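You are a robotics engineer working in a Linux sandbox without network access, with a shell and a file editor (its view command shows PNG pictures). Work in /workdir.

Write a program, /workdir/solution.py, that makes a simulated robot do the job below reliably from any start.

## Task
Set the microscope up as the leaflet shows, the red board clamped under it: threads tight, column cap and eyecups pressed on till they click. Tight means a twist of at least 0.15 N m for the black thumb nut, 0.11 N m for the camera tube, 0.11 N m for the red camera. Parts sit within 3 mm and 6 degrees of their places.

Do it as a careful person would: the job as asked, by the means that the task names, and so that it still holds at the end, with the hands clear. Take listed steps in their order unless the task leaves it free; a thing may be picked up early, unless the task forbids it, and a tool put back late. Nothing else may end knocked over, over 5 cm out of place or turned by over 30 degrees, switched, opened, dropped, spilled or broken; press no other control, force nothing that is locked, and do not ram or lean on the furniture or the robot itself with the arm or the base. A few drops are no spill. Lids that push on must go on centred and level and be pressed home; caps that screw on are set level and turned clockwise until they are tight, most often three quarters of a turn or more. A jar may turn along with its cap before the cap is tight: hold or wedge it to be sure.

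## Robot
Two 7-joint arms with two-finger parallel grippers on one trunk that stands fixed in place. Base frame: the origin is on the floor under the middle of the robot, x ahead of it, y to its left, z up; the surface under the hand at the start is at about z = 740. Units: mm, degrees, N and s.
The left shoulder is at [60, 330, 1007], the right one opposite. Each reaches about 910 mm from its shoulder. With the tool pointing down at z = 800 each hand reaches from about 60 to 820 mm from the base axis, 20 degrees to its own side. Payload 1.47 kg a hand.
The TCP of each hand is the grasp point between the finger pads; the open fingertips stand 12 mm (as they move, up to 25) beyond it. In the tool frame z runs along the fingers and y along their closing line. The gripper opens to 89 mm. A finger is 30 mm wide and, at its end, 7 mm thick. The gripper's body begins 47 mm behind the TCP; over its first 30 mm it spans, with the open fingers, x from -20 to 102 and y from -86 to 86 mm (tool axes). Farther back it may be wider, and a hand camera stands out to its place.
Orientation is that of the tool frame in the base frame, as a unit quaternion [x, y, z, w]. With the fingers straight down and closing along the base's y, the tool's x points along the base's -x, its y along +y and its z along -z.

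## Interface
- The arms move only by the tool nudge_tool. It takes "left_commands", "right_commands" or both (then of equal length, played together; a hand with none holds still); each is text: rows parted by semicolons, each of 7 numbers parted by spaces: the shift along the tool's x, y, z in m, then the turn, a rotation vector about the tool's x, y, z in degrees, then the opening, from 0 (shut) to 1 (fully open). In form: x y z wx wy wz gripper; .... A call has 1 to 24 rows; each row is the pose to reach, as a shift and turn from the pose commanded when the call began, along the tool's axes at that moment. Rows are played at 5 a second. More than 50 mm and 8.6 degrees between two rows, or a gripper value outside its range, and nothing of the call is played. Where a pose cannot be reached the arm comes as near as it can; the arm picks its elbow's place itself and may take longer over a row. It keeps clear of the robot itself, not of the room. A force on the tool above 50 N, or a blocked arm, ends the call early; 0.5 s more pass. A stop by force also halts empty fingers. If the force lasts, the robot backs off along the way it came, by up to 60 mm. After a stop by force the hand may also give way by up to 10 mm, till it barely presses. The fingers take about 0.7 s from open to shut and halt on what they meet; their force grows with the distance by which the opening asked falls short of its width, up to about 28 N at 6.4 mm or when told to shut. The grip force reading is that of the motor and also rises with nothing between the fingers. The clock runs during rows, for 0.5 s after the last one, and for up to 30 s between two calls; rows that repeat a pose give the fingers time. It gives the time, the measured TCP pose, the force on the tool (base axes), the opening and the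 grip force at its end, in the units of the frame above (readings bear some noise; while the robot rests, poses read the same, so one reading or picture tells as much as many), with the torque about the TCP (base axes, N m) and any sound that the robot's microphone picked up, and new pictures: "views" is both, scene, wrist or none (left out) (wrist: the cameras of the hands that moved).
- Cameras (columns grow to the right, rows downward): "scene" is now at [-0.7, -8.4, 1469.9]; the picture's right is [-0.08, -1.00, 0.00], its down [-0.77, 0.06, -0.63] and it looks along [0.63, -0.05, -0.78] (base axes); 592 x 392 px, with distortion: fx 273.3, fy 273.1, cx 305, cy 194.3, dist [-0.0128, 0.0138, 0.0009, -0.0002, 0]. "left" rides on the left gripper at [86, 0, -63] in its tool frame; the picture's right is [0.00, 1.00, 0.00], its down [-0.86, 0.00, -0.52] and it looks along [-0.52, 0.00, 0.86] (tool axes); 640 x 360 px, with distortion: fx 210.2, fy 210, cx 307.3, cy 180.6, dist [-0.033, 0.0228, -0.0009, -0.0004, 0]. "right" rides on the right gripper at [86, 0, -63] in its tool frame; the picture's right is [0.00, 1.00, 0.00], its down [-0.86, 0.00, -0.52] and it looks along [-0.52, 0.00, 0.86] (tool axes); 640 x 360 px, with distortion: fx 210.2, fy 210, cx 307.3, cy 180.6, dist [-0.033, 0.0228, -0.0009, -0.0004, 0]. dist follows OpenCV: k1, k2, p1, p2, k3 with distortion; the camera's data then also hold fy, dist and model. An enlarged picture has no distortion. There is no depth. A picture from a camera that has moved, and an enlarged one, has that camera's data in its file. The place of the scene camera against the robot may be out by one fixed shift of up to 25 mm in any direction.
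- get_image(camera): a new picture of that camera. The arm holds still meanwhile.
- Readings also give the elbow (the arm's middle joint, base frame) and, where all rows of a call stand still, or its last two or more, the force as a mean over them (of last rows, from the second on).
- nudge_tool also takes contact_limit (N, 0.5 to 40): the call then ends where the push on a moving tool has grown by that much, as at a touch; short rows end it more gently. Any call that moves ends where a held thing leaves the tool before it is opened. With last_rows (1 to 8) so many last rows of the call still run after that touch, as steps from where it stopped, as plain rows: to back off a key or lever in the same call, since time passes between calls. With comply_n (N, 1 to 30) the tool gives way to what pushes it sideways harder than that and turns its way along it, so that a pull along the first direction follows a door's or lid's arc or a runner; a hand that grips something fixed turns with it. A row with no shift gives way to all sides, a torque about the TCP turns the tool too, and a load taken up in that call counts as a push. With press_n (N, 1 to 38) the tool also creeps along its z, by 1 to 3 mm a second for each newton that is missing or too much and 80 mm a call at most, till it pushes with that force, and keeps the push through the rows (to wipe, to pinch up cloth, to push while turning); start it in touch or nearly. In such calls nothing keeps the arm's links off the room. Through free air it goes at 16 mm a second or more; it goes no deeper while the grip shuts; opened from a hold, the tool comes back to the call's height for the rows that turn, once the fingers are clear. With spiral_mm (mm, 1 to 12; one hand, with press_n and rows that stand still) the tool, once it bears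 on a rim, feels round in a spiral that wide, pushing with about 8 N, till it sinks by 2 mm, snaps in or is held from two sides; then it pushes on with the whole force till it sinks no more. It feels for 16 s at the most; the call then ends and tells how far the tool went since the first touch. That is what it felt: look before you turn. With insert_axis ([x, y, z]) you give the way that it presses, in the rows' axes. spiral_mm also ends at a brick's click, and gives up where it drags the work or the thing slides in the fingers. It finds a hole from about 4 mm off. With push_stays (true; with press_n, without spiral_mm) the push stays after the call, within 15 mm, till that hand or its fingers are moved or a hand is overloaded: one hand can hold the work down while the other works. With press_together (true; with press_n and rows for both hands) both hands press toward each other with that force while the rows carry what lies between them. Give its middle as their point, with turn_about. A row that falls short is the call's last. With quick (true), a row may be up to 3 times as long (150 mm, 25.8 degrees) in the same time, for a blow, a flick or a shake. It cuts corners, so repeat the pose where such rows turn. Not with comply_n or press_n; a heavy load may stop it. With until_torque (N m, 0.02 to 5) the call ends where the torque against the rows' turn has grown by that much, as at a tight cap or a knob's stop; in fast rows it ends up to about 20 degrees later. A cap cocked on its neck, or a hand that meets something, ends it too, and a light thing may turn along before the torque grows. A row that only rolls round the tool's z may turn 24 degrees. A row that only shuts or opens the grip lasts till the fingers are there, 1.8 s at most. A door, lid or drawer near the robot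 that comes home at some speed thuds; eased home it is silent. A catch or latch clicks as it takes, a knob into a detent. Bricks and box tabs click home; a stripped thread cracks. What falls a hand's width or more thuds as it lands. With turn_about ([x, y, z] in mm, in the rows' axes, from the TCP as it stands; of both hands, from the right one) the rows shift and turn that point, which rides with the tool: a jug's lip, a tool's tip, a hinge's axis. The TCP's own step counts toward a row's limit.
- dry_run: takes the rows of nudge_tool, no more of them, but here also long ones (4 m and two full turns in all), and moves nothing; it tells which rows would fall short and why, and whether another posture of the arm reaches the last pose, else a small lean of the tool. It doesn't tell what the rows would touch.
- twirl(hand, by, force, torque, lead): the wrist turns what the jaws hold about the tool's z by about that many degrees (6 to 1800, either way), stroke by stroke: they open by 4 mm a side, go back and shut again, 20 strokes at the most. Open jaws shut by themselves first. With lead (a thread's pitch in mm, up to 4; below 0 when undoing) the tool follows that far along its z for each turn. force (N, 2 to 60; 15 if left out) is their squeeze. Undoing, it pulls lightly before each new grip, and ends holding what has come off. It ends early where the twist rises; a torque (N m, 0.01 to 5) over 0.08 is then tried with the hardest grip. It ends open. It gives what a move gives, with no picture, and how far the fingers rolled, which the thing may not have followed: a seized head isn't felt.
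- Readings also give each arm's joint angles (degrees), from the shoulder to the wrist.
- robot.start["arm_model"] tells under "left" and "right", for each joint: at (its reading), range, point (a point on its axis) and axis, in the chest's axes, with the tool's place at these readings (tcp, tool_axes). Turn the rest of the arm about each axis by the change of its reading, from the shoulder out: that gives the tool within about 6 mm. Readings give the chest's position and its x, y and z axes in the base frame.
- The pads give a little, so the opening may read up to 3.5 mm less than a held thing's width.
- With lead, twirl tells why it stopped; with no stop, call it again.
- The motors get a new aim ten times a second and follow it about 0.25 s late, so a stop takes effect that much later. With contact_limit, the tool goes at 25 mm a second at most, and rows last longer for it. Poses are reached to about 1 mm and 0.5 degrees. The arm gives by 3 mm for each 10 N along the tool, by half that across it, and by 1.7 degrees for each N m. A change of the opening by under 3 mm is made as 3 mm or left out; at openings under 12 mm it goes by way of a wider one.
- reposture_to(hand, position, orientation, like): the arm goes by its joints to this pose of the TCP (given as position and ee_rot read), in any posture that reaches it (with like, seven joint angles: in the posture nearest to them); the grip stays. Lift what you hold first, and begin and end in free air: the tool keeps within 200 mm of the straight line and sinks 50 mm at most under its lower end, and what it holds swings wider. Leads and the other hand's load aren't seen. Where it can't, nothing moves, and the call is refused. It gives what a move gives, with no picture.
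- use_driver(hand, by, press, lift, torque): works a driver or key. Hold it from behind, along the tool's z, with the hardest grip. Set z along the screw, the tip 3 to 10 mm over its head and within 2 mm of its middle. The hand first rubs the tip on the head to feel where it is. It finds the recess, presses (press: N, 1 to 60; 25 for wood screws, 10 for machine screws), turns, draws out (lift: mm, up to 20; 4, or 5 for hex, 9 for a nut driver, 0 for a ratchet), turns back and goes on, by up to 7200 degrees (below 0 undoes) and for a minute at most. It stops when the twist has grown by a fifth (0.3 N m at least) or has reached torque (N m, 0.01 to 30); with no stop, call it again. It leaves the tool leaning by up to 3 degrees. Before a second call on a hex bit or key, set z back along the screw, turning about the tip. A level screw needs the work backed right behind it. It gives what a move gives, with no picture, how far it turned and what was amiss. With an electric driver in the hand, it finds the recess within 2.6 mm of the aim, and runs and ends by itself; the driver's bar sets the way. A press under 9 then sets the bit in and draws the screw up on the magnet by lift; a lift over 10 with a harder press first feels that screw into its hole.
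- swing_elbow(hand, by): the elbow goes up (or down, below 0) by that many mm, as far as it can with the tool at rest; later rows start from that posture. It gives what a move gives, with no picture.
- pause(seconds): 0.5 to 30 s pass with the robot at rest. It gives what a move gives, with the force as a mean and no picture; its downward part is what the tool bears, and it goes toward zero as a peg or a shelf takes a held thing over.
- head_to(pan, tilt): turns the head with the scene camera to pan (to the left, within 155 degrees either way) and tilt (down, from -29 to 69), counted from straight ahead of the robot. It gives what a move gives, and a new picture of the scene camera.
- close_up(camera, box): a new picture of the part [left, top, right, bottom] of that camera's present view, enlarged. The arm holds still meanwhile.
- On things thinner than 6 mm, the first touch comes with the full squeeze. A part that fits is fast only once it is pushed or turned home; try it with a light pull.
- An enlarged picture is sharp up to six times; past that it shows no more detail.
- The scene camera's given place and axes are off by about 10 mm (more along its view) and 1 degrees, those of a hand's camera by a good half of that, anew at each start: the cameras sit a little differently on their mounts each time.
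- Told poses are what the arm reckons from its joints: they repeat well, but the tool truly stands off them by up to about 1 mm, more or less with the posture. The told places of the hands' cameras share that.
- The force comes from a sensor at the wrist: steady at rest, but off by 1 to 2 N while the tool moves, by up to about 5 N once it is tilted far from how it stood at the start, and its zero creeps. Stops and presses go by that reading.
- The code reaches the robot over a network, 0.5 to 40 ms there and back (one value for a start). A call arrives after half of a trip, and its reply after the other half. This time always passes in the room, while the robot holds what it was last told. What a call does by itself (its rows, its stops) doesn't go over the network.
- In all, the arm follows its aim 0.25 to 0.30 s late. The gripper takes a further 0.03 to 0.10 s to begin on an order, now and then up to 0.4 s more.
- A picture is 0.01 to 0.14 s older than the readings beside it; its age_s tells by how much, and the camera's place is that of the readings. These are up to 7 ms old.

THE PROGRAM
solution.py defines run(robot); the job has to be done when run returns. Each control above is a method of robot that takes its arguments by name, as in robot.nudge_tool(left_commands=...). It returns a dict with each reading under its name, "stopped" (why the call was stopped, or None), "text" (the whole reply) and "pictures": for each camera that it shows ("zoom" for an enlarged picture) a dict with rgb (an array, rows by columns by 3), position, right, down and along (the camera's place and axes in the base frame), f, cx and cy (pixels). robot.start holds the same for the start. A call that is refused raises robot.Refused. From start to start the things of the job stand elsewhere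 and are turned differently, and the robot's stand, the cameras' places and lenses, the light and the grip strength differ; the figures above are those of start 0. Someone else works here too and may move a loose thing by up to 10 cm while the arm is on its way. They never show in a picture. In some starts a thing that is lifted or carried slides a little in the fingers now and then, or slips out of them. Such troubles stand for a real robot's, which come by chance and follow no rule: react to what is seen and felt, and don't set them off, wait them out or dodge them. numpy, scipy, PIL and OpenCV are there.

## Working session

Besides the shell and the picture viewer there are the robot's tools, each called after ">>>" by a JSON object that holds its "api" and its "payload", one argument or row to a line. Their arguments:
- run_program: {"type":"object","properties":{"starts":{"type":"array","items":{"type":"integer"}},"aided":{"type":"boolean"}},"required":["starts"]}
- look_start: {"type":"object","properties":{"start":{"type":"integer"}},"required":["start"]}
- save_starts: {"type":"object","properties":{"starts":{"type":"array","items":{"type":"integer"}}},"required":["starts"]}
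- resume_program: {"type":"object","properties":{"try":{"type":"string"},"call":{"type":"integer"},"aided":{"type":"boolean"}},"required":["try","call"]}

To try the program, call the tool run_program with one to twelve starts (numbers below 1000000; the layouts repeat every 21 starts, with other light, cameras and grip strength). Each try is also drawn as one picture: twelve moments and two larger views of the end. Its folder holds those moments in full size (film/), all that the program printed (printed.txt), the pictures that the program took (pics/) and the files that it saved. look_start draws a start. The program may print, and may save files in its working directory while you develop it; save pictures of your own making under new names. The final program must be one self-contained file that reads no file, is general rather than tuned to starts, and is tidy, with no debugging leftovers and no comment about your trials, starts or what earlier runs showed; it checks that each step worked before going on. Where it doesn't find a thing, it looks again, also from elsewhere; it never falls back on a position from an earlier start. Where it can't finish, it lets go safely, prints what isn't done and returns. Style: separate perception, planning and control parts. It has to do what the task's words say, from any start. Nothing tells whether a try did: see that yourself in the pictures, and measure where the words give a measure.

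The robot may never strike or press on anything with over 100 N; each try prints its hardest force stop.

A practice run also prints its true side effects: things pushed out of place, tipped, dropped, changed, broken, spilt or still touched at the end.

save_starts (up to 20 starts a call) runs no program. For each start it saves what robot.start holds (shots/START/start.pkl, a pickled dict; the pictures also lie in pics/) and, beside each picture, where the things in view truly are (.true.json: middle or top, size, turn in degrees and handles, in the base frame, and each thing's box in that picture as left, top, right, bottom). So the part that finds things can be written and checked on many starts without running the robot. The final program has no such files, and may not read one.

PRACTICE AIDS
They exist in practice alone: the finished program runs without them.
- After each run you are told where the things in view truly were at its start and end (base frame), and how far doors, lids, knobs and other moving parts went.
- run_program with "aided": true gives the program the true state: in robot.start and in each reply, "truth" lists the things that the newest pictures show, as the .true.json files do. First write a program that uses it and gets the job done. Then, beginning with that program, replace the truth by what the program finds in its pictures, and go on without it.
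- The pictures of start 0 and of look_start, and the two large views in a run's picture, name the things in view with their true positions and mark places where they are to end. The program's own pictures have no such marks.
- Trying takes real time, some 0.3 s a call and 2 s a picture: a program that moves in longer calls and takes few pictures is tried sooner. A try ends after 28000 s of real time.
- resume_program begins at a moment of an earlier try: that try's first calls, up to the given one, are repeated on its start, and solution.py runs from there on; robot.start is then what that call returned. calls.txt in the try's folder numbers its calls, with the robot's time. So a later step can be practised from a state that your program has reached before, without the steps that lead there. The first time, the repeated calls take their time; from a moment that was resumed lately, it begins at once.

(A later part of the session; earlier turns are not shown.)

View /workdir/runs/024_start2/film.png

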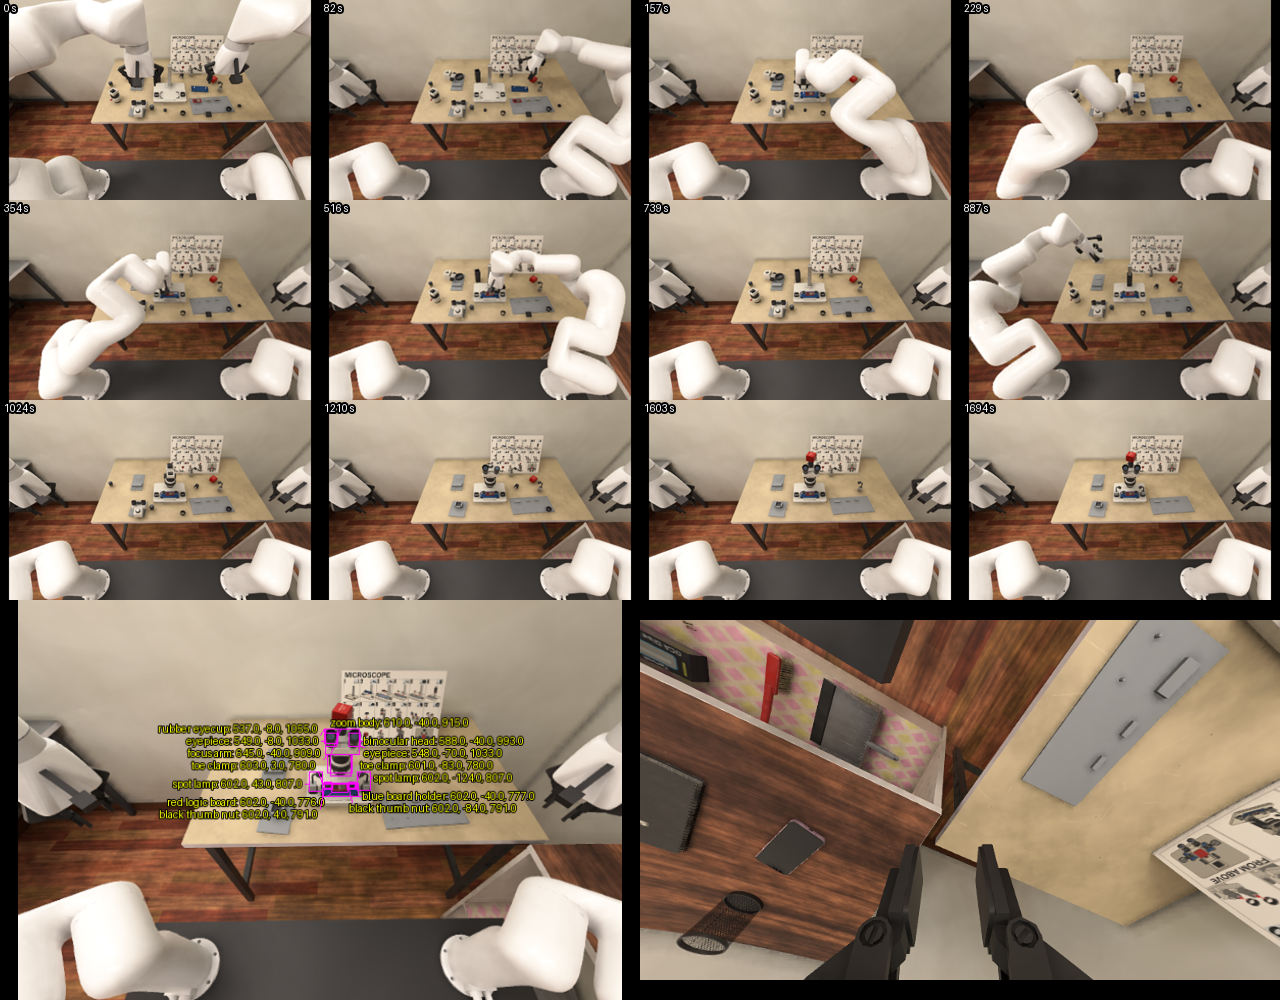

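```bash
cd /workdir/dev; ls; ls /workdir; cat lc.sh; cat lg.sh; wc -l ../src/*
```

```text
CF.pkl
J.pkl
M5.pkl
M6.pkl
MF.pkl
build.py
c1.py
c2.py
c3.py
c4.py
c5.py
d1.py
d2.py
d3.py
det
e1.py
e2.py
e3.py
e4.py
e5.py
e6.py
e7.py
ed.py
f1.py
g1.py
h1.py
harness.py
j1.py
j2.py
k1.py
k2.py
k3.py
k4.py
la.py
lc.sh
lg.sh
lib.py
m1.py
m2.py
m3.py
m4.py
m5.py
m6.py
mfit.py
mk.sh
mock.py
mont.py
o1.py
p1.py
p2.py
p3.py
p4.py
p5.py
par.json
pm.py
rp.py
rr.py
s1.py
sh.py
shm.py
show.py
src_ctx10
src_ctx5
src_ctx7
src_ctx9
sv.py
sv2.py
t.py
tr.py
why.py
x1.py
x_clamp.py
x_cup.py
xcore.py
dev
pics
runs
shots
solution.py
src
start0
#!/bin/bash
# condensed log: drops free moves
W=${W:-230} ./lg.sh "$1" "$2" "$3" | grep -v "repos\|mounts\|survey [0-9]" | awk '/^  #/ && !/[{|]/ && !/ [lr]1 / {next} {print}' | sed "s/stops so far: [0-9]*, the hardest at [0-9]* N//; s/{'contact_limit': \([0-9]*\)}/c\1/; s/stopped in row \([0-9]*\) ([a-z]* hand):/row\1/; s/ nudge//; s/ shot / s/" | cut -c1-${W:-230}
#!/bin/bash
# lg.sh RUN [from-pattern] [to-pattern]
f=$(ls -d /workdir/runs/$1* | head -1)/log.txt
sed -n "/${2:-== }/,/${3:-ZZZZ}/p" $f | grep -v '^ *File\|^    \|^Traceback' | cut -c1-${W:-300}
   293 ../src/10_geometry.py
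   216 ../src/20_parts.py
   232 ../src/30_views.py
   383 ../src/40_search.py
   162 ../src/45_scene.py
   762 ../src/50_plan.py
   279 ../src/60_control.py
   350 ../src/70_job.py
  2677 total
```

```bash
cd /workdir/src; cat 70_job.py
```

```text
# =====================================================================================
# Control: the job
# =====================================================================================

SURVEY_BOX, FINGER_BOXES = (125, 0, 489, 205), ((70, 195, 300, 324), (315, 195, 545, 324))


class Job:
    def __init__(self, robot):
        arms, chest = robot.start['arm_model'], robot.start['chest position']
        limbs = [Limb(name, Joints(arms[name], chest)) for name in ('left', 'right')]
        self.hands, self.scene = {limb.name: Hand(robot, limb) for limb in limbs}, Scene()
        self.planner = Planner(limbs, self.scene)
        self.leg, self.surveys, self.doubts = None, 0, {}

    # ----- looking

    def go_home(self, hand):
        """Brings an empty hand home: round the things if it can, else upward and then by its joints."""
        if gap(hand.frame, hand.limb.home)[0] > 20:
            for _ in range(4):
                with suppress(Trouble):
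                    hand.travel(hand.limb.home, self.scene.things)
                    break
                hand.glide(moved(hand.aim, 40 * Z), stride=10, contact_limit=15)
            hand.take_posture(hand.limb.home)

    def survey_views(self, boxes=()):
        """Pictures of the whole table, each time from other places, and of the boxes in each hand's first view."""
        views, extras = [], []
        for hand in self.hands.values():
            hand.opening = WIDEST
            for index, frame in enumerate(self.planner.survey_frames(hand.limb, self.surveys)):
                with suppress(Trouble):
                    hand.travel(frame, self.scene.things)
                extras += [hand.view(box) for box in boxes if index == 0]
                views.append(hand.view(SURVEY_BOX))
            self.go_home(hand)
        self.surveys += 1
        return views, extras

    def wanted(self):
        return [KINDS[step.kind] for step in self.planner.open_steps()]

    def first_survey(self):
        for hand in self.hands.values():
            self.go_home(hand)
        views = []
        for _ in SURVEY_PATTERNS:
            more, finger_views = self.survey_views(() if self.scene.placed else FINGER_BOXES)
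            views += more
            if not self.scene.placed:
                self.scene.find_fixtures(views, finger_views)
            if self.scene.placed and (self.scene.find_loose(self.wanted(), views) or self.surveys > 1):
                return
        raise Trouble('the base is not found')

    def look_at(self, thing, limbs, shunned=None):
        """A close view of the thing from a place of its own, as a list that is empty if there is no such place."""
        limb, frame = self.planner.viewpoint(thing, limbs, shunned)
        if limb is None:
            return []
        hand = self.hands[limb.name]
        hand.opening = WIDEST
        hand.travel(frame, self.scene.things)
        return [hand.view_of(surroundings(thing, 15))]

    def inspect(self, step):
        """Looks closely at the things for a step that have been seen only from afar."""
        for thing in set(self.planner.things_for(step)) - self.scene.sighted:
            views = self.look_at(thing, self.planner.limbs)
            if views and not self.scene.refit(thing, views):
                self.scene.things.remove(thing)
            for hand in self.hands.values():
                self.go_home(hand)

    def locate(self, hand, view, mouth, parent):
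        """Fits the microscope, and the parent on it, to a close view and to a wide one round the mouth of a seat."""
        views = [view, hand.view_of(square(mouth, 130))]
        if not self.scene.refit_stand(views):
            raise Trouble('the microscope is not where it was')
        if parent != 'base':
            things = [self.scene.placed[name] for name in family(parent) if name in self.scene.placed]
            self.scene.refit_placed(things, views, (0.8, 0.3))

    def sight(self, hand, points=()):
        """Looks how the held thing sits in the fingers; gives the view, which also shows the points."""
        thing = hand.load
        view = hand.view_of(np.vstack([surroundings(thing, 6), *points]))
        thing.frame = view.tool @ hand.held
        if not self.scene.refit_held(thing, view) and thing.kind.soft:
            raise Slip('it is not in the fingers')
        hand.held = inverse(view.tool) @ thing.frame
        return view

    def check(self, hand, thing, step):
        """Looks, if need be from two places, whether the thing sits on its seat."""
        parent, eye = self.scene.placed[step.parent], None
        felt = level_with(inverse(parent.frame) @ thing.frame, step.seat)
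        for play in ((1.5, 0.8), (3, 2.5)):
            views = [hand.view_of(surroundings(thing, 15))] if eye is None else self.look_at(thing, [hand.limb], eye)
            for view in views:
                self.locate(hand, view, thing.frame, step.parent)
                seat, thing.frame, eye = parent.frame @ step.seat, parent.frame @ felt, view.eye
                if step.twist:
                    seat = seat @ turn(Z, heading(thing.frame[:3, 0] @ seat[:3, :3]))
                support = self.scene.refit_placed([thing], views, play)
                heed_mark(thing, self.scene.evidence(views, self.scene.others(thing)))
                distance, angle = thing.kind.apart(thing.frame, seat)
                across = thing.kind.apart(level_with(thing.frame, seat), seat)[0]
                if support > Guess.FAIR and distance < 5 and angle < 6 and (across < 2.7 or not step.drop):
                    return
        raise Trouble('it does not sit in its place')

    # ----- handling

    def approach(self, plan, step):
        """Brings a hand close over a thing, looking at it on the way; gives the leg that is to follow."""
        leg, last, views = None, None, []
        for _ in range(5):
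            leg = leg or plan(step)
            if leg is None:
                self.clear_hands()
                self.inspect(step)
                leg = plan(step)
            if leg is None:
                raise NoLeg('it is not found, or no hand can take it')
            if last and last.limb is not leg.limb:
                self.go_home(self.hands[last.limb.name])
            hand, thing, views = self.hands[leg.limb.name], leg.thing, views[-1:] * bool(last and last.thing is leg.thing)
            hand.opening, last = WIDEST if leg.pick.station.standoff > 120 else leg.pick.opening, leg
            hand.travel(leg.pick.hover, self.scene.things)
            for back in (None, 65):
                if back:
                    hand.opening = leg.pick.opening
                    hand.glide(leg.pick.tool @ shift(z=-back))
                views.append(hand.view_of(surroundings(thing, 6 if back else 20)))
                if not self.scene.refit(thing, views):
                    self.scene.things.remove(thing)
                    raise Trouble('it is not where it was')
                frame = thing.kind.nearest(thing.frame, leg.pick.frame)
                near = np.less(gap(frame, leg.pick.frame), (15, 30)).all()
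                visit = near and self.planner.rechecked(leg, replace(leg.pick, frame=frame))
                leg = visit and replace(leg, pick=visit)
                if not leg:
                    break
            else:
                return leg
        raise Trouble('no grasp holds up to a close look')

    def grip(self, hand, leg):
        visit, thing = leg.pick, leg.thing
        hand.opening, near = visit.opening, visit.tool @ shift(z=-4)
        hand.glide(visit.tool @ shift(z=-35))
        deepest = visit.tool @ shift(z=0 if leg.grasp.firm else 1.8)
        hand.play(hand.steps(hand.aim, near, 4) + hand.steps(near, deepest, 1.2), contact_limit=6)
        if gap(hand.frame, visit.tool)[0] > 3:
            hand.limb.shunned.append(visit.tool)
            raise Trouble('the fingers met something')
        hand.set_opening(0.76 * leg.grasp.width if thing.kind.soft else 0)
        if not thing.kind.soft and abs(hand.width - leg.grasp.width) > 5:
            hand.limb.shunned.append(visit.tool)
            raise Trouble('the fingers did not get hold of it')
        off = twist_of(inverse(hand.frame) @ visit.tool) * (1, 0, 1, 0, 1, 0)
        hand.load, hand.held = thing, frame_of(off) @ inverse(leg.grasp.tool)

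    def lift(self, hand, visit):
        if not hand.glide(visit.lifted, stride=5, contact_limit=18):
            hand.glide(visit.tool, stride=5, contact_limit=18)
            hand.load = None
            raise Trouble('it does not come free')

    def release(self, hand, visit):
        hand.set_opening(visit.opening)
        hand.glide(hand.aim @ shift(z=-min(visit.station.standoff, 100)), stride=15)

    def put_down(self, hand, visit):
        thing = hand.load
        hand.travel(visit.lifted, self.scene.things)
        self.sight(hand)
        lower(hand, visit.frame @ inverse(hand.held), unit(visit.station.way_out), 8, 5)
        thing.frame = visit.rest
        self.release(hand, visit)

    def seat(self, hand, leg):
        """Brings the held thing onto its seat, as far as it goes without force; gives the force on the free tool."""
        visit, step = leg.put, leg.put.station.step
        parent = self.scene.placed[step.parent]
        place = inverse(parent.frame) @ visit.frame
        hand.travel(visit.lifted, self.scene.things)
        for _ in range(3):
            mouth = parent.frame @ place @ shift(z=step.guided)
            self.locate(hand, self.sight(hand, square(mouth, 20)), mouth, step.parent)
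            frame, grasp, free = parent.frame @ place, replace(leg.grasp, tool=inverse(hand.held)), hand.force
            slid = np.greater(gap(grasp.tool, leg.grasp.tool), (4, 5)).any()
            if slid and not self.planner.rechecked(replace(leg, grasp=grasp), replace(visit, frame=frame)):
                raise Trouble('it has slid too far in the fingers')
            target, axis = frame @ grasp.tool, frame[:3, 2]
            if insert(hand, target, axis, step, free) and hand.width > grasp.width - 5:
                return free
            hand.glide(moved(hand.aim, axis * (step.guided + 25 - (hand.aim - target)[:3, 3] @ axis)), stride=8)
        raise Trouble('it does not go in')

    def seat_of(self, step):
        return self.scene.placed[step.parent].frame @ step.seat

    def install(self, hand, leg):
        """Seats the held thing and makes it fast; where that is in doubt, tries once more before it goes on."""
        thing, visit, step = leg.thing, leg.put, leg.put.station.step
        hand.clicked, doubt = False, None
        free = hand.force if leg.in_place else self.seat(hand, leg)
        if step.press:
            hand.push(-visit.frame[:3, 2], 8, 5)
        if step.twist:
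            screwing = Screwing(hand, step, replace(visit, frame=self.seat_of(step)), free)
            if not (screwing.tighten() if step.mate in (None, *self.scene.placed) else screwing.snug()):
                doubt = 'it is not felt to be tight'
        else:
            hand.relax(free - 5 * visit.frame[:3, 2] * (step.drop > 0))
        self.release(hand, visit)
        for _ in range(2 * bool(step.press)):
            if not hand.clicked:
                self.press_home(hand, thing, step)
        if step.press and not hand.clicked:
            doubt = 'no click was heard'
        again = self.doubts.pop(step.name, None)
        if doubt:
            self.doubts[step.name] = doubt
        if doubt and step.twist and not again:
            raise Trouble(doubt)
        if doubt or not (step.twist or step.press):
            self.check(hand, thing, step)
        seat = self.seat_of(step)
        thing.frame = level_with(thing.kind.nearest(thing.frame, seat), seat)
        self.scene.placed[step.name] = thing

    def press_home(self, hand, thing, step):
        """Presses along the thing's axis, slanting toward the microscope's middle plane so as not to twist it."""
        seat, base = self.seat_of(step), self.scene.placed['base'].frame
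        thing.frame = level_with(thing.frame, seat)
        target = self.planner.pressing_frame(hand.limb, thing, step.press, hand.frame)
        if target is None:
            raise Trouble('there is no room to press it')
        hand.opening = step.press
        hand.travel(moved(target, 30 * seat[:3, 2]), self.scene.things)
        press(hand, target, seat[:3, 2], unit(seat[:3, 2] + base[:3, 1] * (inverse(base) @ seat)[1, 3] / 150))
        hand.opening = 60
        hand.glide(hand.aim @ shift(z=-30))

    def move(self, plan, step):
        """Does the leg that the plan gives, and brings the hand home."""
        self.leg = leg = self.approach(plan, step)
        hand = self.hands[leg.limb.name]
        try:
            self.grip(hand, leg)
            if not leg.in_place:
                self.lift(hand, leg.pick)
            if leg.put.station.step:
                self.install(hand, leg)
            else:
                self.put_down(hand, leg.put)
        except Slip:
            self.lose(hand, leg)
            raise
        self.go_home(hand)

    # ----- troubles

    def lose(self, hand, leg):
        """Forgets where a thing that has slipped is, unless it can only have gone down its guide."""
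        thing, step, hand.load = leg.thing, leg.put.station.step, None
        if not self.planner.is_guided(thing, step):
            self.scene.things = self.scene.others(thing)
        elif not step.twist:
            thing.frame = leg.put.rest

    def clear(self, hand):
        """Puts back what the hand holds, and brings it home."""
        for _ in range(3):
            try:
                if hand.load and not self.planner.is_guided(hand.load, self.leg.put.station.step, True):
                    self.put_down(hand, self.leg.pick)
                elif gap(hand.frame, hand.limb.home)[0] > 20:
                    hand.set_opening(hand.width + 9)
                    hand.glide(hand.aim @ shift(z=-50), stride=10, contact_limit=15)
                return self.go_home(hand)
            except Slip:
                self.lose(hand, self.leg)
            except Trouble:
                hand.glide(moved(hand.aim, 40 * Z), stride=10, contact_limit=15)

    def clear_hands(self):
        for hand in self.hands.values():
            self.clear(hand)

    def persist(self, action, step, tries):
        """Tries an action for a step; after each trouble clears the hands and looks over the table anew."""
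        for left in reversed(range(tries)):
            try:
                return action(step)
            except Trouble as trouble:
                print(f'{step.name}: {trouble}')
                self.clear_hands()
                if not left:
                    raise
                views, _ = self.survey_views()
                self.scene.refit_stand(views)
                self.scene.find_loose(self.wanted() + [KINDS[step.kind]] * isinstance(trouble, NoLeg), views)

    # ----- the steps

    def fetch_early(self, step):
        if self.planner.early_leg(step):
            self.move(self.planner.early_leg, step)

    def set_up(self, step):
        for _ in range(6):
            if step.name not in self.scene.placed:
                self.move(self.planner.next_leg, step)
        if step.name not in self.scene.placed:
            raise Trouble('it does not get to its seat')

    def do(self, step):
        urgent = self.planner.open_steps()[1:] if step.kind == 'arm' else []
        for _ in range(2):
            urgent = [later for later in urgent if self.planner.is_urgent(later)]
            for later in urgent[::-1]:
                with suppress(Trouble):
                    self.persist(self.fetch_early, later, 3)
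            urgent = [later for later in urgent if not self.scene.sighted & set(self.planner.things_for(later)[:1])]
        self.persist(self.set_up, step, 6)
        for limb in self.planner.limbs:
            limb.shunned.clear()
        for snug in (other for other in STEPS if other.mate == step.name):
            del self.scene.placed[snug.name]
            self.do(snug)


def run(robot):
    job = Job(robot)
    try:
        job.first_survey()
        for step in STEPS:
            job.do(step)
    except Trouble as trouble:
        print(f'Stopped: {trouble}.')
    undone = [step.name for step in job.planner.open_steps()] + [f'{name} ({doubt})' for name, doubt in job.doubts.items()]
    print('Not done: ' + '; '.join(undone) if undone else 'The microscope is set up.')
```

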